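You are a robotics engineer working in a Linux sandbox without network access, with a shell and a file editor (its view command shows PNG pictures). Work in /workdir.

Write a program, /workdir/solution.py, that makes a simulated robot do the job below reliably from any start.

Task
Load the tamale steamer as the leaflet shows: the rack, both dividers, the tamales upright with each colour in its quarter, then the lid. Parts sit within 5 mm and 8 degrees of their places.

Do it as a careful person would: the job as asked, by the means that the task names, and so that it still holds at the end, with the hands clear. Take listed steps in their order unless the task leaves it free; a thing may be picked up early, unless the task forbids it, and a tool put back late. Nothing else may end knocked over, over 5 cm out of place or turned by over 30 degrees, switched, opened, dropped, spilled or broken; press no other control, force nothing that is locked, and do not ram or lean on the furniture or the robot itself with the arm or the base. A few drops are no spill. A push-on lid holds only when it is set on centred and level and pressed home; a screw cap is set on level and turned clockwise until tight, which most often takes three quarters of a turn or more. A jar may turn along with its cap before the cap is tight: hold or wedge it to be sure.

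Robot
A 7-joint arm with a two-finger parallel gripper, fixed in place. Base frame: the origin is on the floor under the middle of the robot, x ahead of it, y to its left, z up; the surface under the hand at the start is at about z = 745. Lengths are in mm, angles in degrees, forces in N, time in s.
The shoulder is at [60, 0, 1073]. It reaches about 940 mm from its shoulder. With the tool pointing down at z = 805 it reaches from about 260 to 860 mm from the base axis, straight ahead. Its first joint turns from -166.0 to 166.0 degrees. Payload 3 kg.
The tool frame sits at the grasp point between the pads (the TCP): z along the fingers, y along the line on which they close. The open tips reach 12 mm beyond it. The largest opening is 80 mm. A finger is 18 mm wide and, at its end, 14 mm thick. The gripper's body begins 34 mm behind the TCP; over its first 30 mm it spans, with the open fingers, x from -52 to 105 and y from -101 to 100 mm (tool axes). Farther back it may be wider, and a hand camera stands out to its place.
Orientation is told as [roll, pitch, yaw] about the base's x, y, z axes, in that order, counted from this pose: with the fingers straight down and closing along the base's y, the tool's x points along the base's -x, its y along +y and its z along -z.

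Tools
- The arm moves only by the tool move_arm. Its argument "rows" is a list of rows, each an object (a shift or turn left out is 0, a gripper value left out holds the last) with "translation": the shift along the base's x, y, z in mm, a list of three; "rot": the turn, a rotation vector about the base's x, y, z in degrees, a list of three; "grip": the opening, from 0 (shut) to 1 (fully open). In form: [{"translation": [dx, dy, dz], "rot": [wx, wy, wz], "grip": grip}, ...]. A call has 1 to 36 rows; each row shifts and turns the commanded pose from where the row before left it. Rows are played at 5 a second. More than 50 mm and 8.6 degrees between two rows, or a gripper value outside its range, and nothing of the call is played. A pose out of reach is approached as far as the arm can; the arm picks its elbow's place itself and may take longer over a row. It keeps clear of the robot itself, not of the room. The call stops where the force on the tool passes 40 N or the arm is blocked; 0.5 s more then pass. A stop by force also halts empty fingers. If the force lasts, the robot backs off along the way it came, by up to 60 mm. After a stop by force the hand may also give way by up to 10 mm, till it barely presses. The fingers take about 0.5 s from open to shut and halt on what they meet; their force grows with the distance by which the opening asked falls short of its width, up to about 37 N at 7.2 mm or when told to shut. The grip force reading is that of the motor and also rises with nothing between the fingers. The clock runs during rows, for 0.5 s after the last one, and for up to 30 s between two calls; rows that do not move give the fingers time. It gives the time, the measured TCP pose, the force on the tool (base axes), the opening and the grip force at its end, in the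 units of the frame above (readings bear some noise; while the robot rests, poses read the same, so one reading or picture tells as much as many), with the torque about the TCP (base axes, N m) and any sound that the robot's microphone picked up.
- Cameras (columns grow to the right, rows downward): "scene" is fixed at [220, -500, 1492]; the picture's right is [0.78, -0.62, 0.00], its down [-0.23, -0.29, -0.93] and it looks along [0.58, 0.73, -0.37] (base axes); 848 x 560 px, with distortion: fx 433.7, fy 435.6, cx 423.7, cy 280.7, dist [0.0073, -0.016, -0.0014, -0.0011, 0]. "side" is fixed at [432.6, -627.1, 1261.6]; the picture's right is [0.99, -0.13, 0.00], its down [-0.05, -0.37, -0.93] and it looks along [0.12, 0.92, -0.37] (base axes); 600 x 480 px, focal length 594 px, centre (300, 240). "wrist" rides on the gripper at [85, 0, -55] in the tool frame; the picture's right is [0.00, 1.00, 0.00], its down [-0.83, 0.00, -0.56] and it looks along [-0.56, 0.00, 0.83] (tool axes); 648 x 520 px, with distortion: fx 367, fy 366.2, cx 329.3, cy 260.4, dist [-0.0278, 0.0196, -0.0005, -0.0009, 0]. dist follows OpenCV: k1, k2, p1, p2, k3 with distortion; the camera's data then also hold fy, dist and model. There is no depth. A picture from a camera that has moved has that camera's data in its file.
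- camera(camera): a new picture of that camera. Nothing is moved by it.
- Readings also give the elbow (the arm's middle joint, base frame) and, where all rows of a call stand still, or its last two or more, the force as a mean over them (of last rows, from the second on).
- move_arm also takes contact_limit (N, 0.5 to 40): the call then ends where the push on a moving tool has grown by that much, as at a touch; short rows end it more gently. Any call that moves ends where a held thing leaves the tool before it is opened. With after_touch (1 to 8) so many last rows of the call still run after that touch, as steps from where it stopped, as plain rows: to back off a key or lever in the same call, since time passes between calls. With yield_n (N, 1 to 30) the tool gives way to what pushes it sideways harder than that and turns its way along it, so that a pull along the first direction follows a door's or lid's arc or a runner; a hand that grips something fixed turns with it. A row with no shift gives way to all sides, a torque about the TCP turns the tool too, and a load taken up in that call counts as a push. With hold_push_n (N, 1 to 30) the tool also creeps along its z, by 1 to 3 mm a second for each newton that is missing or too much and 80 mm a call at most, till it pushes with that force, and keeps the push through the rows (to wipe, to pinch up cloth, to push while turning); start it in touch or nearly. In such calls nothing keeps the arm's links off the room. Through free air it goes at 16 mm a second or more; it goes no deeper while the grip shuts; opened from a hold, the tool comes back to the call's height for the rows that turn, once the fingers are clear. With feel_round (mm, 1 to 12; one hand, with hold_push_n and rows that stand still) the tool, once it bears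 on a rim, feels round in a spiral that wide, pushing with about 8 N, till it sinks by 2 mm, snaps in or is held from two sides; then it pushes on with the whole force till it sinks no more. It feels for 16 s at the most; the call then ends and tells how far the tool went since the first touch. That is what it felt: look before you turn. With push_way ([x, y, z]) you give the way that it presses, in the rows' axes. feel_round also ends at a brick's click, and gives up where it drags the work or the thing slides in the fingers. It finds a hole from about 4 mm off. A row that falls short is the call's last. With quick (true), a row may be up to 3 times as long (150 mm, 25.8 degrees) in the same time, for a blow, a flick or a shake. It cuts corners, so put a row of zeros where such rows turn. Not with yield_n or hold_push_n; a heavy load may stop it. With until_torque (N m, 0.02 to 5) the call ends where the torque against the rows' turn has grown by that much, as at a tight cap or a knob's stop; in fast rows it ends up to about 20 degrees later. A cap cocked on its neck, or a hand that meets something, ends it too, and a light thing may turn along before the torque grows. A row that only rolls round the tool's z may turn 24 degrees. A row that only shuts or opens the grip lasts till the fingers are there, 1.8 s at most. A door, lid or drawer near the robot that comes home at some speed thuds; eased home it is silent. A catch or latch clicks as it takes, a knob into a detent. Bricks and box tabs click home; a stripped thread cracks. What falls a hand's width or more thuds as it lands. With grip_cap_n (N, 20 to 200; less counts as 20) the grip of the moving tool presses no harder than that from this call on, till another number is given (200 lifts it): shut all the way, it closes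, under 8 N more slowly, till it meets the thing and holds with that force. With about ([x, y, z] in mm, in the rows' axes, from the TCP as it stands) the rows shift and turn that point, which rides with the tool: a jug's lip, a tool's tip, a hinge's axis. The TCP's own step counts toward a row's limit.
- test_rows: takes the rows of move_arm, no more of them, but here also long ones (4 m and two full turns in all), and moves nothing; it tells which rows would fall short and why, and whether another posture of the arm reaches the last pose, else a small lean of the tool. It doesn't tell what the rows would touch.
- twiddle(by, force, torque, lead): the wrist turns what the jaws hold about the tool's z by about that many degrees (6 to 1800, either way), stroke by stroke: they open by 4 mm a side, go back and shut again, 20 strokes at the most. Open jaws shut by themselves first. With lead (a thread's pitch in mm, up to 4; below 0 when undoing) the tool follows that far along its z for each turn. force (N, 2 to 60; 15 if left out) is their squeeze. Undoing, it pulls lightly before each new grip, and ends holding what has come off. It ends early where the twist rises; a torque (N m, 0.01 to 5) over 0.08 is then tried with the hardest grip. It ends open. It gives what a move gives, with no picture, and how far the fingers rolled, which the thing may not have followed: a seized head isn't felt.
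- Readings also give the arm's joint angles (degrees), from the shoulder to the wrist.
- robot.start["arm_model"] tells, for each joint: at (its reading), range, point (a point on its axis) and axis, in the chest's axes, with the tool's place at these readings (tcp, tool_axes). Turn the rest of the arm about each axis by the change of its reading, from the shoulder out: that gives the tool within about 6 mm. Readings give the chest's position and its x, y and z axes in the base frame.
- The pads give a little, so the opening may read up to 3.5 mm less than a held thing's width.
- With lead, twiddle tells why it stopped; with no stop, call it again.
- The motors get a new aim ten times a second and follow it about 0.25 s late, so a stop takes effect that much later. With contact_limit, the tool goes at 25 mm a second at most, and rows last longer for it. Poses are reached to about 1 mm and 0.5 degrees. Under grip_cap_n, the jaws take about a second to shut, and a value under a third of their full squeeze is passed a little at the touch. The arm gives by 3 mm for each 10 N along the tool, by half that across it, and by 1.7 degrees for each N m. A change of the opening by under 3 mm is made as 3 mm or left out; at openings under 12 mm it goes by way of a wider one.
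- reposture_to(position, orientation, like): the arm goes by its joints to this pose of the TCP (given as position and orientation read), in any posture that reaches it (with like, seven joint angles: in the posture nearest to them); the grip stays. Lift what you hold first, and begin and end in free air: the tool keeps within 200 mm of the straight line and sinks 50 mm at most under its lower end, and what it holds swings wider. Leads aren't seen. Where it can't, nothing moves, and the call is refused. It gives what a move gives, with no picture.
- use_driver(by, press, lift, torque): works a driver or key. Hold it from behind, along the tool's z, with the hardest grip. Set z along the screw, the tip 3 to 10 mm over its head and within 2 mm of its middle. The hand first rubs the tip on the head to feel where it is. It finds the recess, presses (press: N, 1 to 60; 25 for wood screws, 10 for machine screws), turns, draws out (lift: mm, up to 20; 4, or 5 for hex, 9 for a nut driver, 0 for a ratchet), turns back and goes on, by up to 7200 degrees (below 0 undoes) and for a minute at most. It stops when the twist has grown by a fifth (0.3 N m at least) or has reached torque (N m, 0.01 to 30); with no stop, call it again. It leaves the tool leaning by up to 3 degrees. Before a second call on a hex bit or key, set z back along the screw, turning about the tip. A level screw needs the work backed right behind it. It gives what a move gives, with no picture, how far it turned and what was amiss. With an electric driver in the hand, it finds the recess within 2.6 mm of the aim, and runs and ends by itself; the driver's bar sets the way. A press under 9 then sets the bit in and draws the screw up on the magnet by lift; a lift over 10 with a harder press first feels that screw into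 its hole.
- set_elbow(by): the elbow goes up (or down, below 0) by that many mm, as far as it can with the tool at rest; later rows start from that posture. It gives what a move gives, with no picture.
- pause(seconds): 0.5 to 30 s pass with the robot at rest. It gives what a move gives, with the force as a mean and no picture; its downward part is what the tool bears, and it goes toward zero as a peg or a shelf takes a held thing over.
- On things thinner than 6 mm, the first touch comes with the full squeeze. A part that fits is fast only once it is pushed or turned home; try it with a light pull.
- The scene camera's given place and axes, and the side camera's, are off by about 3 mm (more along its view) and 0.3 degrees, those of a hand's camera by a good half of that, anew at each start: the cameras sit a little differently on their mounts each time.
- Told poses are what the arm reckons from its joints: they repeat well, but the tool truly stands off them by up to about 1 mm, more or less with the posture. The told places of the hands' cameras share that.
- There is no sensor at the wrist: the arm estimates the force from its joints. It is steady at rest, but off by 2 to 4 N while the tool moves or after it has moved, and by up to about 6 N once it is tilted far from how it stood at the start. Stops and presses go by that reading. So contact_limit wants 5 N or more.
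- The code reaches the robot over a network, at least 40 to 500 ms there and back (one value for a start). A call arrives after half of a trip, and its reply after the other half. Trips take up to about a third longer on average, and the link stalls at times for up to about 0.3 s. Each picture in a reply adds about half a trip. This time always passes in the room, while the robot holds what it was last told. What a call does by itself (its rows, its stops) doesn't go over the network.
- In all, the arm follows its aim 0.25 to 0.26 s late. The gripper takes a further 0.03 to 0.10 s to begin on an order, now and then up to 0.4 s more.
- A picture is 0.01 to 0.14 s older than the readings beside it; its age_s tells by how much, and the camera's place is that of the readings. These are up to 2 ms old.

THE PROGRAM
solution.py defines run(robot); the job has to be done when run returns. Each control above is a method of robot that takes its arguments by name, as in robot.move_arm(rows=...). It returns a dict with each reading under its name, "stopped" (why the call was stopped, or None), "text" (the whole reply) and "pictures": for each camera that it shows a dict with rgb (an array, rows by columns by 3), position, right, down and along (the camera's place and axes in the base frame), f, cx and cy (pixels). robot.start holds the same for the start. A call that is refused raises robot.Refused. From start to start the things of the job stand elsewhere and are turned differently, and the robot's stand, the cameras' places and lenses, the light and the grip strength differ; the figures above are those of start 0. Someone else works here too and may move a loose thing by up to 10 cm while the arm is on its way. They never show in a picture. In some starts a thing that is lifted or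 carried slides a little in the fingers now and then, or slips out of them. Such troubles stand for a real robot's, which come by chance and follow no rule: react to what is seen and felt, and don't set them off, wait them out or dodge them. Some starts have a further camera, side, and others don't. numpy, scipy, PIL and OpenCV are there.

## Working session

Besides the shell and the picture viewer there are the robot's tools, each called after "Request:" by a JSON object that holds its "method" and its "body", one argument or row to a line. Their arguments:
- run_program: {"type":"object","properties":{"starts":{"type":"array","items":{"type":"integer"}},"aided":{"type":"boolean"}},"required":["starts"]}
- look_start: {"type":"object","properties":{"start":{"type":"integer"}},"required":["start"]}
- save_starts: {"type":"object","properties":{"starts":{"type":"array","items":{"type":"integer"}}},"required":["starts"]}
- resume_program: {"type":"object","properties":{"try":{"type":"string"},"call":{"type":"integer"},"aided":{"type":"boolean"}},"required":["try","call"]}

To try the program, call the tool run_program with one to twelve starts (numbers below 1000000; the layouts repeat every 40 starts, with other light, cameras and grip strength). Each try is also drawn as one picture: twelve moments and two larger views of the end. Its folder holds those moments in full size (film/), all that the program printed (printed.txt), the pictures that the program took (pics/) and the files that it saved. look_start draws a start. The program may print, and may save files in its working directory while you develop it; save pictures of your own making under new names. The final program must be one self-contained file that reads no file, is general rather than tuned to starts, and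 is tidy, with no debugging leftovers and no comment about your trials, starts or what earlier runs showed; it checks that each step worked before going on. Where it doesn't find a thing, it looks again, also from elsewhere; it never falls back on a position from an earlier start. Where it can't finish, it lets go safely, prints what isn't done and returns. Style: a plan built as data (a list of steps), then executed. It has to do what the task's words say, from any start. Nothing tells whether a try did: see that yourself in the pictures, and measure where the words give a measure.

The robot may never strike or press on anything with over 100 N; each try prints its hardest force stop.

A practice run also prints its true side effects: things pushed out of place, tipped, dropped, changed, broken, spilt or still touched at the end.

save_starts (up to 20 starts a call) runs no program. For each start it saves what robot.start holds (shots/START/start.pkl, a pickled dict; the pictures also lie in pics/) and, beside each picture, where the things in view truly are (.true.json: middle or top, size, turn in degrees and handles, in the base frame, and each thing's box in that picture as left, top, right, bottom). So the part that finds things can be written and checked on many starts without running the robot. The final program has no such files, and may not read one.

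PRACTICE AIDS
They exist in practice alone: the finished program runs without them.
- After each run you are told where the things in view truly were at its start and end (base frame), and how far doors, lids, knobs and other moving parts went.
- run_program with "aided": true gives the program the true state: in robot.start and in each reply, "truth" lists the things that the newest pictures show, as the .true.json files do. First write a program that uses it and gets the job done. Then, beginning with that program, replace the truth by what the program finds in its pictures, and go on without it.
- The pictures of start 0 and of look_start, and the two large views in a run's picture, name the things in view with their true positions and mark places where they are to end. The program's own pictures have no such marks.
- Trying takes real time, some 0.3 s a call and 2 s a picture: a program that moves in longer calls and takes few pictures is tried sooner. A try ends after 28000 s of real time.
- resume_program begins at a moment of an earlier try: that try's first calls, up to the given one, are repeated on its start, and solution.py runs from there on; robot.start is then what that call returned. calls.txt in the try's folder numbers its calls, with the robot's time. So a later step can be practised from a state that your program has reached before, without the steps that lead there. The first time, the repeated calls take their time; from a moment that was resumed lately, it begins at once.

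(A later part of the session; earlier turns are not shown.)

```bash
cd /workdir; cat dev/src/35_find.py dev/src/40_hand.py
```

```text
# ---------------------------------------------------------------- finding the parts

def dark_spots(view, near, radius):
    """Pixels of the small round dark spots that could have this radius at that place."""
    sigma = max(1.0, 0.7 * radius * view.focal[0] / np.linalg.norm(near - view.camera.p))
    grey = blurred(np.log(view.rgb.mean(2) + 20), sigma)
    xx, yy, xy = (cv2.Sobel(grey, cv2.CV_32F, a, b, scale=sigma ** 2 / 4) for a, b in ((2, 0), (0, 2), (1, 1)))
    depth = blurred((xx + yy) / 2 - np.hypot((xx - yy) / 2, xy), 0.4 * sigma)
    y, x = np.nonzero((depth == cv2.dilate(depth, np.ones((5, 5)))) & (depth > 0.012) & (view.open > 0))

    def offset(before, after):
        return 0.5 * (before - after) / (before + after - 2 * depth[y, x] - 1e-9)

    return np.c_[x + offset(depth[y, x - 1], depth[y, x + 1]), y + offset(depth[y - 1, x], depth[y + 1, x])]


def hole_pairs(view, rack, spots, tolerance):
    """The rack's holes that have a spot within `tolerance` mm, and these spots."""
    scale = view.focal[0] / np.linalg.norm(rack(HOLES) - view.camera.p, axis=1)
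    distance, index = cKDTree(np.r_[spots, [[-1e4, -1e4]]]).query(view.project(rack(HOLES)))
    near = distance < tolerance * scale
    return HOLES[near], spots[index[near]]


def fit_rack(view, guess, reach=6.0):
    """The rack's pose from its holes, or None."""
    spots = dark_spots(view, guess(RACK_DECK * UP), 2.3)
    if len(spots) < 25:
        return None
    steps = np.arange(-reach, reach + 0.1, 2.0)
    shifts, tree, starts = lattice(steps, steps, [0]), cKDTree(spots), []
    pixel = view.focal[0] / np.linalg.norm(guess.p - view.camera.p)
    for yaw in np.arange(-45, 45, 1.5):
        turned = guess @ Pose(R=about_z(yaw))
        distance = tree.query(view.project(turned(HOLES) + shifts[:, None]))[0]
        score = np.exp(-(distance / (2.5 * pixel)) ** 2).sum(1)
        starts.append((score.max(), turned.shifted(shifts[score.argmax()])))
    best, most = None, 35
    for _, rack in sorted(starts, key=lambda start: -start[0])[:6]:
        for tolerance in (4, 3, 2, 1.2):
            holes, pixels = hole_pairs(view, rack, spots, tolerance)
            if len(holes) > 10:
                rack = rack.nudged(least_squares(
                    lambda x: (view.project(rack.nudged(x)(holes)) - pixels).ravel(),
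                    np.zeros(6), loss="soft_l1", f_scale=0.5, max_nfev=12).x)
        count = len(hole_pairs(view, rack, spots, 0.8)[0])
        if count > most:
            best, most = rack, count
    return best


def calibrate(views, racks):
    """How the hand camera sits on its mount, from views of the resting rack and its pose in each.

    Returns the camera's correction, and the largest disagreement left between the views in mm."""
    corners = circle(60, RACK_DECK, 4)
    seen = [view.camera.inverse @ rack for view, rack in zip(views, racks)]

    def misfits(x):
        mount, common = Pose().nudged(x[:6]), racks[0].nudged(x[6:])(corners)
        return np.array([(view.told @ mount @ rack)(corners) - common for view, rack in zip(views, seen)])

    x = least_squares(lambda x: np.r_[misfits(x).ravel() / 0.6, x[:3] / 1.8, x[3:6] / 0.18], np.zeros(12)).x
    return Pose().nudged(x[:6]), np.abs(misfits(x)).max()


def find_board(views, height):
    """The board's pose, with its y axis pointing away from the robot, or None."""
    board = search(board_shape, views, Pose((400, 0, height)), (400, 640), 40, np.arange(0, 180, 10))[0]
    board = fit(board_shape, views, board, (30, 30, 0, 0, 0, 6), blurs=(4, 2))
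    board = fit(board_outline, views, board, (8, 8, 0, 0, 0, 2))
    if agreement(board_shape, views, board, "blue") < 0.25:
        return None
    return board if board.R[:, 1] @ board.p > 0 else board @ Pose(R=about_z(180))


LEVEL = (4, 4, 0, 0, 0, 0)


def on_board(board, point):
    return bool(np.all(np.abs(board.inverse(point)[:2]) < BOARD_HALF))


def ground(board, point):
    """Height of the board or of the table under a point."""
    return board.p[2] - (0 if on_board(board, point) else BOARD_THICK)


def best_fit(shape, views, guesses, spread, least, **keywords):
    """The best of the refined guesses, or None if even that agrees too little with the pictures."""
    poses = [fit(shape, views, guess, spread, **keywords) for guess in guesses]
    best = max(poses, key=lambda pose: evidence(shape, views, pose, pose.p[None], pose.R[None], 0.7)[0])
    return best if max(agreement(shape, [view], best) for view in views) > least else None


def find_pot(views, near, reach):
    """The pot's pose, turned as nearly like `near` as its two handles allow, or None."""
    guesses = [fit(rim_shape, views, guess, LEVEL, blurs=(2,))
               for guess in search(rim_shape, views, near, reach, 6, keep=2)]
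    guesses = [search(pot_shape, views, guess, (0, 0), 1, np.arange(-90, 90, 1.5), blur=2)[0] for guess in guesses]
    return best_fit(pot_shape, views, guesses, (2.5, 2.5, 0, 0, 0, 1.5), 0.4, blurs=(2, 0.7))


def find_rack(views, near, reach):
    """The rack's pose, or None."""
    for guess in search(rack_shape, views, near.shifted(-3 * UP), reach, 8, keep=4, spacing=60):
        view = max(views, key=lambda view: agreement(rack_shape, [view], guess, "grey") - 1e-3 * apart(view.camera.p, guess.p))
        rack = fit_rack(view, fit(rack_shape, [view], guess, (5, 5, 3, 0, 0, 0)))
        if rack:
            return rack
    return None


def find_lid(views, near, reach):
    guesses = search(lid_shape, views, near, reach, 8, keep=3, spacing=60)
    lid = best_fit(lid_shape, views, guesses, (4, 4, 3, 1.5, 1.5, 0), 0.55)
    return lid if lid and max(agreement(lid_shape, [view], lid, "dark") for view in views) > 0.5 else None


def find_leaflet(views, board):
    near = board @ Pose((0, 230, -BOARD_THICK))
    guess = search(leaflet_shape, views, near, (240, 100), 16, np.arange(-24, 25, 6))
    return best_fit(leaflet_shape, views, guess, (12, 12, 0, 0, 0, 4), 0.3)


def find_divider(views, near, reach):
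    guesses = search(divider_shape, views, near, reach, 3, (-3, 0, 3), blur=2, keep=2, spacing=6)
    return best_fit(divider_shape, views, guesses, (2, 2, 0, 0, 0, 1.2), 0.35, blurs=(2, 0.7))


def lying(middle, yaw):
    """A tamale on its side, its cap towards yaw."""
    return Pose(middle - TAMALE_HEIGHT / 2 * direction(yaw), swing(UP, direction(yaw)))


def middle_of(tamale):
    return tamale(TAMALE_HEIGHT / 2 * UP)


def tamale_quality(view, colour, pose):
    """About 1 where a tamale shows well at this pose, and under 0.4 where none is."""
    shape = tamale_shape(colour)
    return min(1.5 * agreement(shape, [view], pose), *(agreement(shape, [view], pose, k) for k in (colour, "husk")))


def find_tamales(view, colour, board, pot):
    """The poses of the tamales of one colour that stand or lie on the board or the table."""
    shape, standing, fallen, blobs = tamale_shape(colour), [], [], []
    for blob in view.blobs(colour, 14, 15000):
        local = board.inverse(view.on_level(blob, board.p[2] + 50)[0])
        in_pot = apart(view.on_level(blob, pot.p[2] + POT_HEIGHT)[0], pot.p) < POT_INSIDE
        if abs(local[0]) < 560 and -330 < local[1] < 420 and not in_pot:
            blobs.append(blob)
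    for blob in blobs:
        height = ground(board, view.on_level(blob, board.p[2] + TAMALE_HEIGHT)[0])
        guess = Pose(view.on_level(blob, height + TAMALE_HEIGHT - 1)[0] - (TAMALE_HEIGHT - 1) * UP)
        if agreement(cap_shape(colour), [view], guess, colour) > 0.6 and tamale_quality(view, colour, guess) > 0.2:
            pose = fit(shape, [view], guess, (2, 2, 0, 0, 0, 0), blurs=(2, 0.7))
            if tamale_quality(view, colour, pose) > 0.4 and agreement(cap_shape(colour), [view], pose) > 0.3:
                standing.append(pose)
    for blob in blobs:
        middle = view.on_level(blob, ground(board, view.on_level(blob, board.p[2] + 25)[0]) + 19)[0]
        scale = view.focal[0] / np.linalg.norm(middle - view.camera.p)
        if any(apart(view.project(pose(np.arange(0, 101, 10)[:, None] * UP)), blob).min() < 24 * scale for pose in standing):
            continue
        guesses = []
        for yaw in range(0, 360, 15):
            facing = unit(np.cross(direction(yaw), np.cross(view.camera.p - middle, direction(yaw))))
            guesses.append(lying(view.on_level(blob, middle[2] + 14 * facing[2])[0] - 14 * facing, yaw))
        guess = max(guesses, key=lambda g: evidence(shape, [view], g, g.p[None], g.R[None], 2)[0])
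        if tamale_quality(view, colour, guess) > 0.25:
            ends = [guess, lying(middle_of(guess), heading(-guess.axis))]
            pose = best_fit(shape, [view], ends, (4, 4, 2, 1.5, 1.5, 4), 0.3, blurs=(2, 0.7))
            if pose and tamale_quality(view, colour, pose) > 0.65:
                fallen.append(pose)
    for pose in sorted(fallen, key=lambda pose: -tamale_quality(view, colour, pose)):
        if all(np.linalg.norm(middle_of(pose) - middle_of(other)) > 30 for other in standing):
            standing.append(pose)
    return standing


# ---------------------------------------------------------------- the hand and the room it needs

DOWN = np.diag([-1.0, 1.0, -1.0])  # tool axes with the fingers straight down
FULL_OPENING = 80.0
LONGEST_REACH = 712.0  # from the shoulder to the wrist's middle
TWIST_RANGE = (-108.0, 198.0)


def box_skin(low, high, step):
    """Points on the faces of a box."""
    points = lattice(*(np.linspace(a, b, int(np.ceil(abs(b - a) / step)) + 1) for a, b in zip(low, high)))
    return points[np.any(np.isclose(points, low) | np.isclose(points, high), axis=1)]


PALM = np.concatenate([box_skin((-20, -101, -34), (20, 101, -44), 12), box_skin((-29, -101, -70), (29, 101, -100), 30),
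                       box_skin((-53, -18, -44), (-30, 18, -81), 18), box_skin((75, -22, -48), (97, 22, -60), 12),
                       box_skin((30, -22, -68), (110, 22, -82), 20)])


def finger_skin(gap):
    """Points on the two fingers: a straight pad, then a shank that flares outward."""
    points = [(x, side * (gap / 2 + y), z) for side in (1, -1) for x in (-9, -3, 3, 9)
              for y, z in ((0, 12), (7, 12), (14.5, 12), (0, 0), (14.5, 3), (14.5, -6), (20, -14), (26, -22), (26, -34))]
    return np.array(points, float)


def finger_outlines(gap):
    """Corner sets whose hulls cover the fingers in the hand camera's picture."""
    pad = lattice((-9.5, 9.5), (gap / 2 - 1, gap / 2 + 15), (-8, 12))
    shank = np.r_[pad[pad[:, 2] < 0], lattice((-11, 11), (gap / 2 + 6, gap / 2 + 27), (-21, -34))]
    return [corners * (1, side, 1) for corners in (pad, shank) for side in (1, -1)]


def tool_pose(place, yaw, lean=(0, 0, 0)):
    return Pose(place, turn(lean) @ about_z(yaw) @ DOWN)


def yaw_and_lean(tool):
    lean = swing(-UP, tool.axis)
    return heading((lean.T @ tool.R @ DOWN)[:, 0]), turn_of(lean)


@dataclass
class Solid:
    """An obstacle: a box between two corners, or a turned body with a (height, radius) profile."""
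    pose: Pose
    low: tuple = None
    high: tuple = None
    profile: tuple = None
    hollow: bool = False  # the room outside the profile is solid, as round the inside of a pot

    def distance(self, points):
        local = (points - self.pose.p) @ self.pose.R
        if self.profile is None:
            beyond = np.maximum(self.low - local, local - self.high)
        else:
            heights, radii = zip(*self.profile)
            across = np.hypot(local[:, 0], local[:, 1]) - np.interp(local[:, 2], heights, radii)
            beyond = np.c_[-across if self.hollow else across,
                           np.maximum(heights[0] - local[:, 2], local[:, 2] - heights[-1])]
        return np.linalg.norm(np.maximum(beyond, 0), axis=1) + np.minimum(beyond.max(1), 0)


def drum(pose, radius, height, hollow=False):
    return Solid(pose, profile=((0, radius), (height, radius)), hollow=hollow)


class Links:
    """A rough model of the arm, with the elbow up."""

    def __init__(self, shoulder):
        self.shoulder = np.array(shoulder, float)

    def wrist(self, tool):
        """The wrist's middle, and the direction from the tool's axis to it."""
        back = tool(-207 * UP)
        inward = unit(np.cross(np.cross(tool.axis, self.shoulder - back), tool.axis))
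        return back + 88 * inward, inward

    def stretch(self, tool):
        return np.linalg.norm(self.wrist(tool)[0] - self.shoulder)

    def twist(self, tool):
        """How far the last joint stands from where the hand camera faces the robot."""
        inward = self.wrist(tool)[1] @ tool.R
        return wrap(heading(inward) - 45) + 45

    def azimuth(self, tool):
        return heading(tool(-207 * UP) - self.shoulder)

    def strain(self, tool):
        """A cost that grows near the arm's limits and is infinite beyond them."""
        stretch, twist = self.stretch(tool), self.twist(tool)
        margin, inner = min(twist - TWIST_RANGE[0], TWIST_RANGE[1] - twist), apart(self.wrist(tool)[0], self.shoulder)
        if stretch > LONGEST_REACH or margin < 0 or inner < 140:
            return np.inf
        return max(0, stretch - 680) / 4 + max(0, 35 - margin) / 8 + max(0, 230 - inner) / 8

    def pulled_in(self, tool):
        """The pose, drawn towards the shoulder as far as it takes to be in reach."""
        for _ in range(3):
            excess = max(0.0, self.stretch(tool) - LONGEST_REACH)
            tool = tool.shifted(excess * unit((self.shoulder - tool.p) * (1, 1, 0)))
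        return tool

    def balls(self, tool):
        """Middles and radii of balls that cover the wrist and the forearm."""
        wrist, inward = self.wrist(tool)
        sideways, home = np.cross(tool.axis, inward), self.shoulder - wrist
        length = np.linalg.norm(home)
        bend = np.arccos(np.clip((393 ** 2 + length ** 2 - 327 ** 2) / (2 * 393 * length), -1, 1))
        forearm = np.cos(bend) * unit(home) + np.sin(bend) * unit(np.cross(np.cross(home, UP), home))
        middles = [tool(-125 * UP), tool(-170 * UP), tool(-230 * UP), wrist]
        middles += [wrist + side * 70 * sideways + along * forearm for side in (1, -1) for along in (0, 70)]
        middles += [wrist + along * forearm for along in (90, 170, 250)]
        return np.array(middles), np.array([50, 50, 55, 58] + [52] * 4 + [62] * 3, float)

    def clearances(self, tool, gap, solids, load=np.zeros((0, 3))):
        """The least distance to each solid from the arm, the hand and the points of its load."""
        middles, radii = self.balls(tool)
        points = np.r_[middles, tool(np.r_[PALM, finger_skin(gap), load])]
        radii = np.pad(radii, (0, len(points) - len(radii)))
        return np.array([(solid.distance(points) - radii).min() for solid in solids])

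    def way(self, start, goal, stride, swing_per_row=8.0):
        """Poses one row apart on a straight line, easing in and out, with the wrist inside its range."""
        (yaw0, lean0), (yaw1, lean1) = yaw_and_lean(start), yaw_and_lean(goal)
        rough = self.twist(goal) - self.twist(start) + wrap(self.azimuth(goal) - self.azimuth(start))
        change = rough + wrap(yaw1 - yaw0 - rough)
        rows = max(np.linalg.norm(goal.p - start.p) / stride, (abs(change) + np.linalg.norm(lean1 - lean0)) / swing_per_row)
        if rows < 0.001:
            return []
        count = int(np.ceil(1.5 * rows)) + 1
        shares = [t * t * (3 - 2 * t) for t in np.arange(1, count + 1) / count]
        return [self.pulled_in(tool_pose(start.p + t * (goal.p - start.p), yaw0 + t * change, lean0 + t * (lean1 - lean0)))
                for t in shares]
```

```bash
cd /workdir; cat dev/src/45_things.py dev/src/50_arm.py
```

```text
# ---------------------------------------------------------------- the loose parts

@dataclass
class Grip:
    """A tool pose in the part's frame, and what taking the part like this is good for."""
    tool: Pose
    cost: float = 0.0
    use: str = "load"  # or "stand" or "lay", to set a tamale down for a better grip


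def grip_at(place, spin, slant=0.0, roll=0.0):
    return Pose(place, about_z(spin) @ turn([roll, 0, 0]) @ turn([0, slant, 0]) @ DOWN)


class Part:
    """`pose` is None while it is not known; `seat` is the part's place in the pot's frame."""

    def __init__(self, name):
        self.name, self.pose, self.seat, self.loaded = name, None, None, False


class Rack(Part):
    widths, opening = (18, 24), 42
    skin = np.r_[circle(RACK_RADIUS, 0, 24), circle(RACK_RADIUS, RACK_DECK, 24), circle(15, RACK_HEIGHT, 4)]

    def solids(self):
        return [drum(self.pose, RACK_RADIUS, RACK_DECK), Solid(self.pose, (-11, -11, 0), (11, 11, RACK_HEIGHT))]

    def grips(self):
        yield [Grip(grip_at((RACK_HEIGHT + 3) * UP, spin)) for spin in range(0, 360, 90)]

    def refit(self, view, guess):
        pose = fit_rack(view, guess)
        return pose and pose @ Pose(R=about_z(90 * round(wrap(guess.yaw - pose.yaw) / 90)))

    def refit_held(self, view, guess, tool):
        return self.refit(view, guess)

    def find(self, views, near, reach):
        return find_rack(views, near, reach)


class Divider(Part):
    widths, opening = (0.6, 4), 22
    skin = box_skin((-DIVIDER_HALF, -1, 0), (DIVIDER_HALF, 1, DIVIDER_HEIGHT), 15)

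    def __init__(self, name, holder, offsets):
        super().__init__(name)
        self.holder, self.offsets = Pose(holder), offsets

    def solids(self):
        return [Solid(self.pose, (-DIVIDER_HALF, -1, 0), (DIVIDER_HALF, 1, DIVIDER_HEIGHT))]

    def grips(self):
        def grips(slants, rolls):
            return [Grip(grip_at((side * offset, 0, DIVIDER_HEIGHT - 9 + 0.45 * abs(slant)), spin, slant, roll),
                         offset / 10 + abs(slant) / 3 + 2 * abs(roll))
                    for side in (1, -1) for offset in self.offsets for spin in (0, 180) for slant in slants for roll in rolls]
        yield grips((0, 7, -7, 14, -14), (0,))
        yield grips((7, -7, 14, -14, 20, -20), (0, 1.5, -1.5, 3, -3))

    def refit(self, view, guess):
        return best_fit(divider_shape, [view], [guess], (2, 2, 0, 0, 0, 1), 0.3, blurs=(4, 2, 0.7))

    def refit_held(self, view, guess, tool):
        return guess

    def find(self, views, near, reach):
        return find_divider(views, near, (18, 18))


class Tamale(Part):
    widths, opening = (23, 40), 52
    skin = np.concatenate([circle(radius, height, 16) for height, radius in TAMALE_PROFILE])

    def __init__(self, colour):
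        super().__init__(colour + " tamale")
        self.colour, self.shape = colour, tamale_shape(colour)

    def solids(self):
        return [Solid(self.pose, profile=TAMALE_PROFILE)]

    def grips(self, pose=None):
        pose = pose or self.pose
        if pose.tilt < 45:
            spins = range(0, 360, 15)
            yield [Grip(grip_at(TAMALE_HEIGHT * UP, spin)) for spin in spins]
            yield [Grip(grip_at(80 * UP, spin, side * slant), slant / 10, "stand")
                   for spin in spins for slant in (0, 15, 25, 35, 45) for side in (1, -1)]
        else:
            upward = heading(pose.R[2])
            sides = ((upward, 1), (upward + 180, -1))
            yield [Grip(grip_at(78 * UP, spin, side * slant), slant / 10, "stand") for spin, side in sides for slant in (45, 55)]
            yield [Grip(grip_at(height * UP, spin, side * slant), abs(slant - 90) / 10 + abs(height - 50) / 10, "lay")
                   for spin, side in sides for slant in range(60, 136, 15) for height in (22, 36, 50, 64, 78)]

    def refit(self, view, guess):
        if self.loaded:
            cap = cap_shape(self.colour)
            pose = best_fit(cap, [view], [guess], (3, 3, 0, 0, 0, 0), 0.35)
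            return pose if pose and agreement(cap, [view], pose, self.colour) > 0.7 else None
        if guess.tilt < 45:
            ray = guess(TAMALE_HEIGHT * UP) - view.camera.p
            guesses, spread = [guess.shifted(ray * step / ray[2]) for step in (0, 9, -9)], (2.5, 2.5, 1.5, 0, 0, 0)
        else:
            guesses, spread = [guess], (3, 3, 2, 2, 2, 3)
        pose = best_fit(self.shape, [view], guesses, spread, 0.3)
        return Pose(pose.p, swing(UP, pose.axis)) if pose and tamale_quality(view, self.colour, pose) > 0.5 else None

    def refit_held(self, view, guess, tool):
        for scale in (1, 3):
            spread = (2 * scale, 0.6, 2 * scale, 0.6, 2.5 * scale, 0)
            pose = fit(self.shape, [view], guess, spread, (8, 4, 2, 0.7), tool.R)
            if tamale_quality(view, self.colour, pose) > 0.6:
                return pose
        return None


class Lid(Part):
    widths, opening = (24, 35), 52
    skin = np.r_[circle(LID_RADIUS, 0, 24), circle(KNOB_RADIUS, LID_HEIGHT, 6)]

    def solids(self):
        return [Solid(self.pose, profile=((0, LID_RADIUS), (9, LID_RADIUS), (22, 20))), drum(self.pose, KNOB_RADIUS, LID_HEIGHT)]

    def grips(self):
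        for slants in ((0,), (10, -10, 20, -20, 30)):
            yield [Grip(grip_at(43 * UP, spin, slant), abs(slant) / 5) for spin in range(0, 360, 15) for slant in slants]

    def refit(self, view, guess):
        return best_fit(lid_shape, [view], [guess], (3, 3, 2, 1, 1, 0), 0.5)

    def refit_held(self, view, guess, tool):
        return best_fit(lid_shape, [view], [guess], (1.5, 0.7, 2, 1, 2, 0), 0.3, blurs=(8, 4, 2, 0.7), frame=tool.R)

    def find(self, views, near, reach):
        return find_lid(views, near, reach)


# ---------------------------------------------------------------- moving the arm

TOUCH = 7.0  # N


class Setback(Exception):
    """Something went wrong that a fresh look and another try may cure."""


class Lost(Setback):
    """The held part has left the fingers."""


def rows_through(poses):
    return [{"translation": (b.p - a.p).tolist(), "rot": turn_of(b.R @ a.R.T).tolist()} for a, b in zip(poses, poses[1:])]


class Arm:
    def __init__(self, robot):
        self.robot = robot
        self.links = Links(np.add(robot.start["chest position"], robot.start["arm_model"]["point"][1]))
        self.held, self.in_hand, self.held_gap = None, None, 0.0
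        self.read(robot.start)
        self.camera = self.pose.inverse @ View(robot.start["pictures"]["wrist"]).told
        self.mount = Pose()

    def read(self, reply):
        self.pose = Pose(reply["position"], Rotation.from_euler("xyz", reply["orientation"], degrees=True).as_matrix() @ DOWN)
        self.gap = reply["finger_gap"]
        if self.held and self.gap < 0.45 * self.held_gap:
            part, self.held = self.held, None
            raise Lost(f"the {part.name} slipped out of the fingers")

    @property
    def load(self):
        """Points on the held part, in the tool frame."""
        return self.in_hand(self.held.skin) if self.held else np.zeros((0, 3))

    def play(self, poses, **options):
        """Moves through the poses; returns why it stopped early, or None."""
        rows = rows_through([self.pose] + poses)
        for first in range(0, len(rows), 36):
            reply = self.robot.move_arm(rows=rows[first:first + 36], **options)
            LOG.move(self, reply, poses[-1], options)  #DEV
            self.read(reply)
            if reply["stopped"]:
                return reply["stopped"]
        return None

    def follow(self, poses):
        """Moves through free air."""
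        stopped = self.play(poses)
        if stopped or (poses and np.linalg.norm(self.pose.p - poses[-1].p) > 8):
            raise Setback(f"the arm did not get where it should ({stopped or 'out of reach'})")

    def move(self, goal, stride=30.0):
        self.follow(self.links.way(self.pose, goal, stride))

    def settle(self, goal):
        """Works off the last millimetre that friction leaves."""
        for _ in range(3):
            if np.linalg.norm(goal.p - self.pose.p) < 0.4 and np.linalg.norm(turn_of(goal.R @ self.pose.R.T)) < 0.25:
                return
            self.move(goal)

    def creep(self, goal):
        """Goes slowly to the goal and stops at a touch; tells whether it touched."""
        change = np.r_[goal.p - self.pose.p, turn_of(goal.R @ self.pose.R.T)]
        count = int(np.linalg.norm(change) / 5) + 1
        return bool(self.play([self.pose.nudged(change * (i + 1) / count) for i in range(count)], contact_limit=TOUCH))

    def lower(self, goal, beyond=0.0, slack=2.0):
        """Lowers the tool to the goal, or till it touches from `slack` above to `beyond` under it."""
        touched = np.inf
        for _ in range(4):
            if not self.creep(goal.shifted(-beyond * UP)) or self.pose.p[2] < goal.p[2] + slack:
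                return
            again, touched = abs(self.pose.p[2] - touched) < 4, self.pose.p[2]
            self.move(self.pose.shifted(8 * UP))
            if again:
                break
        raise Setback(f"something is in the way, {touched - goal.p[2]:.0f} mm above the goal")

    def grip(self, opening):
        still = {"translation": [0, 0, 0], "rot": [0, 0, 0], "grip": float(np.clip(opening / FULL_OPENING, 0, 1))}
        reply = self.robot.move_arm(rows=[still] * 2)
        LOG.move(self, reply, self.pose, {"grip": opening})  #DEV
        self.read(reply)

    def release(self, opening):
        self.held = None
        self.grip(opening)

    def reaches(self, poses):
        """Asks the robot whether it can go through these poses."""
        sparse = [self.pose] + poses[::-1][::max(4, len(poses) // 30 + 1)][::-1]
        try:
            return "fall short" not in self.robot.test_rows(rows=rows_through(sparse))["text"]
        except self.robot.Refused:
            return False

    def view(self, hide_load=False):
        picture = self.robot.camera(camera="wrist")["pictures"]["wrist"]
        hidden = finger_outlines(self.gap) + ([self.load] if hide_load and self.held else [])
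        return View(picture, [self.pose(corners) for corners in hidden], self.mount)

    def viewpoint(self, target, yaw, pitch, distance):
        """The tool pose from which the hand camera looks down at a target at this pitch."""
        upright = np.degrees(np.arcsin(self.camera.axis[2]))
        axes = about_z(yaw) @ turn([0, pitch - upright, 0]) @ DOWN
        return Pose(target - axes @ (distance * self.camera.axis + self.camera.p), axes)
```

```bash
cd /workdir; cat dev/src/60_job.py
```

```text
# ---------------------------------------------------------------- the job

TABLE_HEIGHT = 745.0
DECK = POT_FLOOR + RACK_DECK
HOVER = 75.0  # the last look is taken from this far above a grip
HEADROOM = 17.0  # between the pot's rim and whatever crosses the table
TRIES = 5


class Job:
    def __init__(self, robot):
        self.robot, self.arm = robot, Arm(robot)
        self.links = self.arm.links
        self.board = self.pot = self.leaflet = None
        self.rack, self.lid = Rack("rack"), Lid("lid")
        self.dividers = {"lower": Divider("lower divider", (-335, 75, 0), (0, 22, 44, 60)),
                         "upper": Divider("upper divider", (-335, 125, 0), (20, 32, 44, 60))}
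        self.tamales = [Tamale(colour) for colour in ("green", "red", "pink", "yellow") for _ in range(2)]
        self.parts = [self.rack, *self.dividers.values(), *self.tamales, self.lid]

    # ------------------------------------------------------------ room to move

    def furnishings(self):
        """The fixed obstacles: the table, the board, the dividers' pegs and the leaflet."""
        solids = [Solid(self.board, (-900, -300, -200), (900, 700, -BOARD_THICK)),
                  Solid(self.board, (-BOARD_HALF[0], -BOARD_HALF[1], -50), (*BOARD_HALF, 0))]
        solids += [Solid(self.board @ divider.holder, (x - 6, -10, 0), (x + 6, 10, 22))
                   for divider in self.dividers.values() for x in (-52, 52)]
        if self.leaflet:
            page = self.leaflet @ Pose(R=swing(UP, unit(np.array([0, LEAFLET_DEPTH, LEAFLET_HEIGHT]))))
            solids.append(Solid(page, (-LEAFLET_HALF, 0, -100), (LEAFLET_HALF, 200, np.hypot(LEAFLET_DEPTH, LEAFLET_HEIGHT))))
        return solids

    def obstacles(self):
        """All that the hand and its load must keep clear of outside the pot."""
        solids = self.furnishings()
        if self.pot:
            solids += [drum(self.pot, POT_OUTSIDE, POT_HEIGHT + 2), Solid(self.pot, (-34, -126, 0), (34, 126, 117))]
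        for part in self.parts:
            if part.pose and part is not self.arm.held and (part is self.lid or not part.loaded):
                solids += part.solids()
        return solids

    def crowding(self, tool, gap, solids, load=np.zeros((0, 3)), least=2.5):
        """A cost that grows as the hand comes near things and is infinite where it would touch them."""
        clear = self.links.clearances(tool, gap, solids, load)
        return np.inf if clear.min() < least else (np.maximum(14 - clear, 0) ** 2).sum() / 15

    def effort(self, tool):
        """The cost of a pose that the tool must also be able to rise from."""
        return (max(self.links.strain(tool), self.links.strain(tool.shifted(30 * UP)))
                + abs(self.links.twist(tool) - self.links.twist(self.arm.pose)) / 200)

    def route(self, goal):
        """Up, across above everything, and down to the goal."""
        start, load, solids = self.arm.pose, self.arm.load, self.obstacles()
        underside = np.r_[PALM, finger_skin(self.arm.gap), load]
        samples = self.links.way(start, goal, 90, 24) + [start]
        height = self.board.p[2] + POT_HEIGHT + HEADROOM + max(-(underside @ pose.R[2]).min() for pose in samples)
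        for extra in range(0, 151, 25):
            first, last = (self.links.pulled_in(pose.shifted(max(0, height + extra - pose.p[2]) * UP)) for pose in (start, goal))
            if all(self.links.clearances(pose, self.arm.gap, solids, load).min() > 12 for pose in self.links.way(first, last, 45, 16)):
                break
        stride = 32 if self.arm.held else 45
        return self.links.way(start, first, 24) + self.links.way(first, last, stride) + self.links.way(last, goal, 18)

    def travel(self, goal):
        self.arm.follow(self.route(goal))

    def best(self, options):
        """The cheapest (cost, tool pose, ...) option that the robot says it can reach, or None."""
        for option in sorted((o for o in options if np.isfinite(o[0])), key=lambda o: o[0])[:6]:
            if self.arm.reaches(self.route(option[1])):
                return option
        return None

    # ------------------------------------------------------------ looking

    def look_at(self, target, distance, pitch=87.0, yaw=None, choice=(0, 180, 45, -45, 135, 90, -90)):
        """A picture of a place by the hand camera, from the nearest viewpoint that is free and in reach."""
        yaw = heading(target - self.links.shoulder) if yaw is None else yaw
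        solids, options = self.obstacles(), []
        for (rank, extra), flatter in itertools.product(enumerate(choice), (0, 12, 24)):
            tool = self.arm.viewpoint(target, yaw + extra, pitch - flatter, distance)
            cost = self.links.strain(tool) + rank + flatter / 2
            options.append((cost + self.crowding(tool, FULL_OPENING, solids, self.arm.load, 15), tool))
        option = self.best(options)
        if not option:
            raise Setback("there is no free viewpoint")
        self.travel(option[1])
        if not self.arm.held and self.arm.gap < FULL_OPENING - 5:
            self.arm.grip(FULL_OPENING)
        return self.arm.view()

    def note_tamales(self, view):
        """Updates the places of the loose tamales that a picture shows."""
        for colour in ("green", "red", "pink", "yellow"):
            loose = [t for t in self.tamales if t.colour == colour and not t.loaded and t is not self.arm.held]
            seen = find_tamales(view, colour, self.board, self.pot) if loose else []
            while loose and seen:
                distance, tamale, pose = min(((apart(middle_of(t.pose), middle_of(p)) if t.pose else 25, t, p)
                                              for t in loose for p in seen), key=lambda pair: pair[0])
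                if distance > 140:
                    break
                tamale.pose = pose
                loose.remove(tamale)
                seen.remove(pose)

    def note_all(self, views):
        """Looks in the pictures for all that is not yet known."""
        self.pot = self.pot or find_pot(views, self.board, (380, 190))
        self.leaflet = self.leaflet or find_leaflet(views, self.board)
        for part in (self.rack, self.lid):
            part.pose = part.pose or part.find(views, self.board, (520, 240))
        for divider in self.dividers.values():
            divider.pose = divider.pose or divider.find(views, self.board @ divider.holder, None)
        for view in views if self.pot else []:
            self.note_tamales(view)

    def missing(self):
        return [name for name, pose in [("pot", self.pot)] + [(p.name, p.pose) for p in self.parts] if not pose]

    def locate_board(self):
        """Finds the board in the first pictures, or else in pictures from above."""
        pictures = self.robot.start["pictures"]
        views = [View(pictures["scene"]), View(pictures["wrist"], [self.arm.pose(c) for c in finger_outlines(self.arm.gap)])]
        for azimuth in (0, 45, -45, None):
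            self.board = find_board(views, TABLE_HEIGHT + BOARD_THICK)
            if self.board:
                return
            if azimuth is not None:
                self.arm.move(self.arm.viewpoint(550 * direction(azimuth) + TABLE_HEIGHT * UP, azimuth, 75, 470))
                views.append(self.arm.view())
        raise Setback("the board is not in sight")

    def survey(self):
        """Looks over the table, from more places as long as something is missing."""
        rounds = [[(-280, 10), (0, 10), (280, 10)], [(150, 130), (-150, 130), (-150, -130), (150, -130)],
                  [(420, -100), (420, 150), (0, 220), (-420, 150), (-420, -100)]]
        if self.board.inverse(self.arm.pose.p)[0] > 0:
            rounds[0].reverse()
        for places in rounds:
            self.note_all([self.look_at(self.board((u, v, 0)), 460, yaw=self.board.yaw + 90) for u, v in places])
            LOG.world(self)  #DEV
            if not self.missing():
                return
        raise Setback("not in sight: " + ", ".join(self.missing()))

    def relocate(self, part):
        """Finds a part again that is not where it was, first near that place."""
        last, part.pose, part.loaded = part.pose, None, False
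        if last:
            view = self.look_at(np.r_[last.p[:2], self.board.p[2]], 400)
            self.note_all([view])
        if not part.pose:
            self.survey()

    def calibrate(self):
        """Measures how the hand camera sits, from three sides of the rack."""
        views, racks = [], []
        for distance, pitch, extra in ((330, 87, 0), (250, 56, -50), (250, 56, 130)):
            deck = self.rack.pose(RACK_DECK * UP)
            view = self.look_at(deck, distance, pitch, heading(deck - self.links.shoulder) + extra, (0, 25, -25, 50))
            pose = self.rack.refit(view, self.rack.pose)
            if not pose:
                self.relocate(self.rack)
                raise Setback("the rack was not where it had been")
            self.rack.pose = pose
            views.append(view)
            racks.append(pose)
        mount, misfit = calibrate(views, racks)
        LOG.say("mount", mount.p, turn_of(mount.R), misfit)  #DEV
        if misfit > 1.5:
            raise Setback("the views of the rack disagree")
        self.arm.mount = mount

    def shift_pot(self, pose):
        """Takes a new pose for the pot, and for all that is in it."""
        for part in self.parts:
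            if part.loaded and part.pose:
                part.pose = pose @ self.pot.inverse @ part.pose
        self.pot = pose

    def track_pot(self, view):
        """Refines the pot's place in a picture; tells whether it is still there."""
        pose = best_fit(pot_shape, [view], [self.pot], (2, 2, 0, 0, 0, 0), 0.3, blurs=(2, 0.7))
        LOG.pot(self, view, pose)  #DEV
        if pose and apart(pose.p, self.pot.p) < 4:
            self.shift_pot(pose)
            return True
        return False

    def measure_pot(self):
        """Takes the pot's place and turn from straight above; returns the picture."""
        for distance, reach in ((240, 12), (240, 120), (330, 160), (240, 12)):
            view = self.look_at(self.pot(POT_HEIGHT * UP), distance)
            pose = find_pot([view], self.pot, (reach, reach))
            if pose:
                near = apart(pose.p, self.pot.p) < 20
                self.shift_pot(pose)
                LOG.pot(self, view, pose)  #DEV
                if near:
                    return view
        self.pot = None
        self.survey()
        raise Setback("the pot was not where it had been")

    # ------------------------------------------------------------ taking and setting down

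    def grip_options(self, part, grips, pose):
        solids = self.pot_obstacles(part) + part.solids() if part.loaded else self.obstacles()
        options = []
        for grip in grips:
            tool = pose @ grip.tool
            cost = grip.cost + self.effort(tool)
            if np.isfinite(cost):
                cost += self.crowding(tool, part.opening, solids)
            options.append((cost, tool, grip))
        return options

    def choose_grip(self, part):
        for grips in part.grips():
            option = self.best(self.grip_options(part, grips, part.pose))
            if option:
                LOG.say("grip", part.name, option[2].use, option[0], option[2].tool.p, self.links.stretch(option[1]), self.links.twist(option[1]))  #DEV
                return option[2]
        raise Setback(f"the {part.name} cannot be reached")

    def approach(self, part):
        """Hovers over a part till it is seen where it is expected; returns the grip to take."""
        for _ in range(TRIES):
            if not part.pose:
                self.survey()
            grip = self.choose_grip(part)
            self.travel(self.links.pulled_in((part.pose @ grip.tool).shifted(HOVER * UP)))
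            if self.arm.gap < FULL_OPENING - 5:
                self.arm.grip(FULL_OPENING)
            view = self.arm.view()
            expected, pose = part.pose, part.refit(view, part.pose)
            LOG.part("hover", part, view, pose)  #DEV
            if not pose:
                self.relocate(part)
                continue
            self.note_tamales(view)
            part.pose = pose
            if apart(pose.p, expected.p) < 15 and np.isfinite(self.grip_options(part, [grip], pose)[0][0]):
                return grip
        raise Setback(f"the {part.name} was not found in its place")

    def take(self, part):
        """Picks a part up; returns what the grip is good for."""
        arm, grip = self.arm, self.approach(part)
        tool = part.pose @ grip.tool
        arm.grip(part.opening)
        arm.move(tool.shifted(35 * UP), 14)
        arm.lower(tool)
        arm.settle(tool)
        arm.grip(0)
        if not part.widths[0] < arm.gap < part.widths[1]:
            arm.grip(part.opening)
            raise Setback(f"the fingers missed the {part.name}")
        arm.held, arm.held_gap, arm.in_hand = part, arm.gap, grip.tool.inverse
        part.loaded = False
        arm.move(arm.pose.shifted(30 * UP), 8)
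        return grip.use

    def check_hold(self, view):
        """Measures how the held part sits in the fingers."""
        arm = self.arm
        pose = arm.held.refit_held(view, arm.pose @ arm.in_hand, arm.pose)
        LOG.part("held", arm.held, view, pose, arm)  #DEV
        if not pose:
            raise Setback(f"the {arm.held.name} is not seen in the fingers")
        arm.in_hand = arm.pose.inverse @ pose

    def let_go(self, opening, rise=45.0):
        arm = self.arm
        arm.held.pose = arm.pose @ arm.in_hand
        arm.release(opening)
        arm.move(self.links.pulled_in(arm.pose.shifted(rise * UP)), 8)

    def free_spots(self):
        """Places on the board with the most room round them."""
        spots = self.board(lattice(range(-375, 376, 25), range(-100, 101, 25), [0]))
        room = np.min([solid.distance(spots + 15 * UP) for solid in self.obstacles()[2:]], axis=0)
        cost = -np.minimum(room, 110) + 0.15 * abs(apart(spots, self.links.shoulder) - 570) + 0.03 * apart(spots, self.arm.pose.p)
        chosen = []
        for index in np.argsort(cost):
            if room[index] > 35 and len(chosen) < 8 and all(apart(spots[index], other) > 60 for other in chosen):
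                chosen.append(spots[index])
        return chosen

    def set_aside(self, tamale, use):
        """Stands the held tamale on a free spot, or lays it there so that it can be stood up next."""
        arm, solids, options = self.arm, self.obstacles(), []
        now = arm.pose @ arm.in_hand
        for (rank, spot), yaw in itertools.product(enumerate(self.free_spots()), range(0, 360, 20)):
            if use == "lay":
                pose, cost = lying(spot + 19 * UP, yaw), rank / 2
                cost += min(self.effort(pose @ g.tool) + self.crowding(pose @ g.tool, tamale.opening, solids)
                            for g in next(tamale.grips(pose)))
                pose.R = about_z(yaw - heading(now.axis)) @ swing(now.axis, unit(now.axis * (1, 1, 0))) @ now.R
            else:
                pose, cost = Pose(spot, about_z(yaw)), rank / 2
            tool = pose @ arm.in_hand.inverse
            cost += self.effort(tool)
            if np.isfinite(cost):
                cost += self.crowding(tool.shifted(4 * UP), tamale.opening, solids, arm.load)
            options.append((cost, tool, pose))
        option = self.best(options)
        if not option:
            raise Setback("there is no free spot to set the tamale on")
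        self.travel(option[1].shifted(30 * UP))
        self.check_hold(arm.view())
        tool = option[2] @ arm.in_hand.inverse
        arm.move(tool.shifted(20 * UP), 10)
        arm.settle(tool.shifted(20 * UP))
        arm.lower(tool, beyond=8, slack=8)
        self.let_go(tamale.opening + 8, 60)
        tamale.pose = Pose(option[2].p, swing(UP, option[2].axis))

    def fetch(self, part):
        """Gets a part into the hand in a grip that can load it."""
        for _ in range(4):
            use = self.take(part)
            if use == "load":
                return
            self.set_aside(part, use)
        raise Setback(f"the {part.name} could not be taken upright")

    # ------------------------------------------------------------ loading

    def pot_obstacles(self, but=None):
        """All that the hand and its load must keep clear of when they work in the pot."""
        solids = self.furnishings()[6:] + [drum(self.pot, POT_INSIDE - 1, POT_HEIGHT, hollow=True)]
        return solids + [s for t in self.tamales if t.loaded and t is not but for s in t.solids()]

    def hover_over_pot(self, tool):
        """Carries the held part to just above the rim over a tool pose, and takes a picture."""
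        lowest = tool(self.arm.load)[:, 2].min()
        self.travel(tool.shifted((self.pot.p[2] + POT_HEIGHT + HEADROOM - lowest) * UP))
        return self.arm.view()

    def seat_options(self, seats, gap, load=np.zeros((0, 3))):
        solids, options = self.pot_obstacles(), []
        for seat in seats:
            tool = self.pot @ seat @ self.arm.in_hand.inverse
            cost = self.effort(tool)
            options.append((cost + self.crowding(tool, gap, solids, load, -3) if np.isfinite(cost) else cost, tool, seat))
        return options

    def choose_seat(self, seats, gap, **keywords):
        option = self.best(self.seat_options(seats, gap, **keywords))
        if not option:
            raise Setback(f"the {self.arm.held.name} cannot be brought to its place")
        return option

    def load_rack(self):
        arm, rack = self.arm, self.rack
        self.measure_pot()
        self.fetch(rack)
        _, tool, seat = self.choose_seat([Pose((POT_FLOOR + 24) * UP, about_z(yaw)) for yaw in range(0, 360, 90)], 30)
        view = self.hover_over_pot(tool)
        self.check_hold(view)
        LOG.pot(self, view, self.pot)  #DEV
        tool = self.pot @ seat @ arm.in_hand.inverse
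        tool.p[2] += self.pot.p[2] + POT_HEIGHT + 2.5 - tool(PALM)[:, 2].min()
        arm.move(Pose(np.r_[tool.p[:2], arm.pose.p[2]], tool.R), 10)
        arm.settle(Pose(np.r_[tool.p[:2], arm.pose.p[2]], tool.R))
        arm.lower(tool, slack=4)
        arm.settle(tool)
        self.let_go(34)
        rack.pose, rack.loaded = self.pot @ Pose(POT_FLOOR * UP, seat.R), True
        self.check_rack()

    def check_rack(self):
        view = self.measure_pot()
        pose = self.rack.refit(view, self.rack.pose)
        LOG.part("check", self.rack, view, pose)  #DEV
        if not pose or pose.tilt > 3 or abs(self.pot.inverse(pose.p)[2] - POT_FLOOR) > 4:
            raise Setback("the rack does not stand on the pot's floor")
        self.rack.pose = pose

    def load_divider(self, which, yaw):
        arm, divider = self.arm, self.dividers[which]
        self.fetch(divider)
        _, tool, seat = self.choose_seat([Pose(DECK * UP, about_z(yaw + extra)) for extra in (0, 180)], 12)
        view = self.hover_over_pot(tool)
        if not self.track_pot(view):
            raise Setback("the pot is not where it was")
        rack = self.rack.refit(view, self.rack.pose)
        LOG.part("slot", self.rack, view, rack)  #DEV
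        self.rack.pose = rack or self.rack.pose
        ideal = self.pot @ seat
        askew = wrap(self.rack.pose.yaw - ideal.yaw, 90)
        slot = Pose(np.r_[self.rack.pose.p[:2], ideal.p[2]], about_z(askew - np.clip(askew, -1.5, 1.5)) @ ideal.R)
        centred = ideal @ Pose((ideal.inverse(slot.p)[0], 0, 0))
        tool = slot @ arm.in_hand.inverse
        above = tool.shifted((arm.pose.p[2] - tool.p[2]) * UP)
        arm.move(above, 10)
        for height in ((DIVIDER_HEIGHT + 6,) if which == "upper" else ()) + (RACK_HEIGHT - RACK_DECK + 6,):
            arm.lower(tool.shifted(height * UP))
            arm.settle(tool.shifted(height * UP))
        arm.lower(tool.shifted(10 * UP))
        tool = centred @ arm.in_hand.inverse
        arm.settle(tool.shifted(10 * UP))
        arm.lower(tool, beyond=7, slack=5)
        self.let_go(16)
        divider.pose, divider.loaded = centred, True
        view = self.measure_pot()
        pose = divider.refit(view, centred)
        LOG.part("check", divider, view, pose)  #DEV
        self.rack.pose = self.rack.refit(view, self.rack.pose) or self.rack.pose
        LOG.part("check", self.rack, view, self.rack.pose)  #DEV

    def tamale_seat(self, place, spins):
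        """The turn and the slight lean at which the fingers have most room beside the neighbours."""
        arm, solids, options = self.arm, self.pot_obstacles(), []
        leans = [np.zeros(3)] + [size * direction(way) for size in (1.3, 2.6) for way in range(0, 360, 45)]
        walls = [s for d in self.dividers.values() if d.loaded for s in d.solids()]
        fingers = finger_skin(TAMALE_RELEASE)
        for spin, lean in itertools.product(spins, leans):
            seat = Pose((*place, DECK), turn(lean) @ about_z(spin))
            tool = self.pot @ seat @ arm.in_hand.inverse
            hand, load = tool(fingers), tool(arm.load)
            room = min([s.distance(hand).min() for s in solids] + [s.distance(load).min() + 1 for s in solids + walls])
            options.append((3 * (0.5 * np.linalg.norm(lean) - min(room, 4.5)), tool, seat, room))
        options = [(cost + self.effort(tool), tool, seat, room) for cost, tool, seat, room in sorted(options, key=lambda o: o[0])[:200]]
        option = self.best(options)
        if not option:
            raise Setback("the tamale cannot be brought to its place")
        LOG.say("seat", option[2].yaw, option[2].tilt, "room", option[3], "twist", self.links.twist(option[1]))  #DEV
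        return option[1:3]

    def load_tamale(self, colour, place):
        arm = self.arm
        loose = [t for t in self.tamales if t.colour == colour and not t.loaded]
        if any(not t.pose for t in loose):
            self.survey()
        tamale = min(loose, key=lambda t: t.pose.tilt + apart(t.pose.p, self.links.shoulder) / 100)
        self.fetch(tamale)
        tool, seat = self.tamale_seat(place, range(0, 360, 6))
        view = self.hover_over_pot(tool)
        self.check_hold(view)
        if not self.track_pot(view):
            raise Setback("the pot is not where it was")
        tool, seat = self.tamale_seat(place, seat.yaw + np.arange(-9, 10, 3))
        above = tool.shifted((TAMALE_HEIGHT + 8) * UP)
        arm.move(above, 10)
        arm.settle(above)
        arm.lower(tool.shifted(18 * UP))
        arm.settle(tool.shifted(18 * UP))
        arm.lower(tool, beyond=6, slack=6)
        self.let_go(TAMALE_RELEASE, 25)
        tamale.seat = Pose((*place, DECK))
        tamale.pose, tamale.loaded = self.pot @ tamale.seat, True
        arm.move(arm.pose.shifted(95 * UP))
        arm.grip(FULL_OPENING)
        view = arm.view()
        self.track_pot(view)
        for other in self.tamales:
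            if other.loaded and apart(other.pose.p, tamale.pose.p) < 60:
                pose = other.refit(view, other.pose)
                LOG.part("check", other, view, pose)  #DEV
                other.pose = pose or other.pose

    def load_lid(self):
        arm, lid = self.arm, self.lid
        self.measure_pot()
        self.fetch(lid)
        _, tool, seat = self.choose_seat([Pose((POT_HEIGHT - 7.5) * UP, about_z(yaw)) for yaw in range(0, 360, 30)], 50)
        view = self.hover_over_pot(tool)
        self.check_hold(view)
        LOG.pot(self, view, self.pot)  #DEV
        tool = self.pot @ seat @ arm.in_hand.inverse
        arm.move(tool.shifted(14 * UP), 8)
        arm.settle(tool.shifted(14 * UP))
        arm.lower(tool, beyond=6, slack=3)
        self.let_go(lid.opening)
        lid.pose, lid.loaded = self.pot @ seat, True
        view = self.look_at(lid.pose.p, 260)
        LOG.part("check", lid, view, lid.refit(view, lid.pose))  #DEV

    def regain(self):
        """After a setback: lifts the hand clear."""
        self.arm.move(self.links.pulled_in(self.arm.pose.shifted(40 * UP)), 10)


TAMALE_RELEASE = 35.0

# The leaflet's steps. Places are in the pot's frame: y runs to the far handle, x to the right.
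PLAN = [
    ("find the board", Job.locate_board),
    ("find the parts", Job.survey),
    ("check the hand camera", Job.calibrate),
    ("put the rack in", Job.load_rack),
    ("put the lower divider in", Job.load_divider, "lower", 0),
    ("put the upper divider in", Job.load_divider, "upper", 90),
    ("stand the first green tamale in", Job.load_tamale, "green", (54, 23.5)),
    ("stand the second green tamale in", Job.load_tamale, "green", (23.5, 54)),
    ("stand the first red tamale in", Job.load_tamale, "red", (-23.5, 54)),
    ("stand the second red tamale in", Job.load_tamale, "red", (-54, 23.5)),
    ("stand the first pink tamale in", Job.load_tamale, "pink", (-54, -23.5)),
    ("stand the second pink tamale in", Job.load_tamale, "pink", (-23.5, -54)),
    ("stand the first yellow tamale in", Job.load_tamale, "yellow", (23.5, -54)),
    ("stand the second yellow tamale in", Job.load_tamale, "yellow", (54, -23.5)),
    ("put the lid on", Job.load_lid),
]


def run(robot):
    job = Job(robot)
    LOG.job = job  #DEV
    for title, action, *arguments in PLAN:
        LOG.say("==", title)  #DEV
        for _ in range(3):
            try:
                action(job, *arguments)
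                break
            except Setback as trouble:
                print(f"{title}: {trouble}")
                LOG.say("SETBACK", trouble)  #DEV
                if job.arm.held:
                    return
                job.regain()
        else:
            return
```

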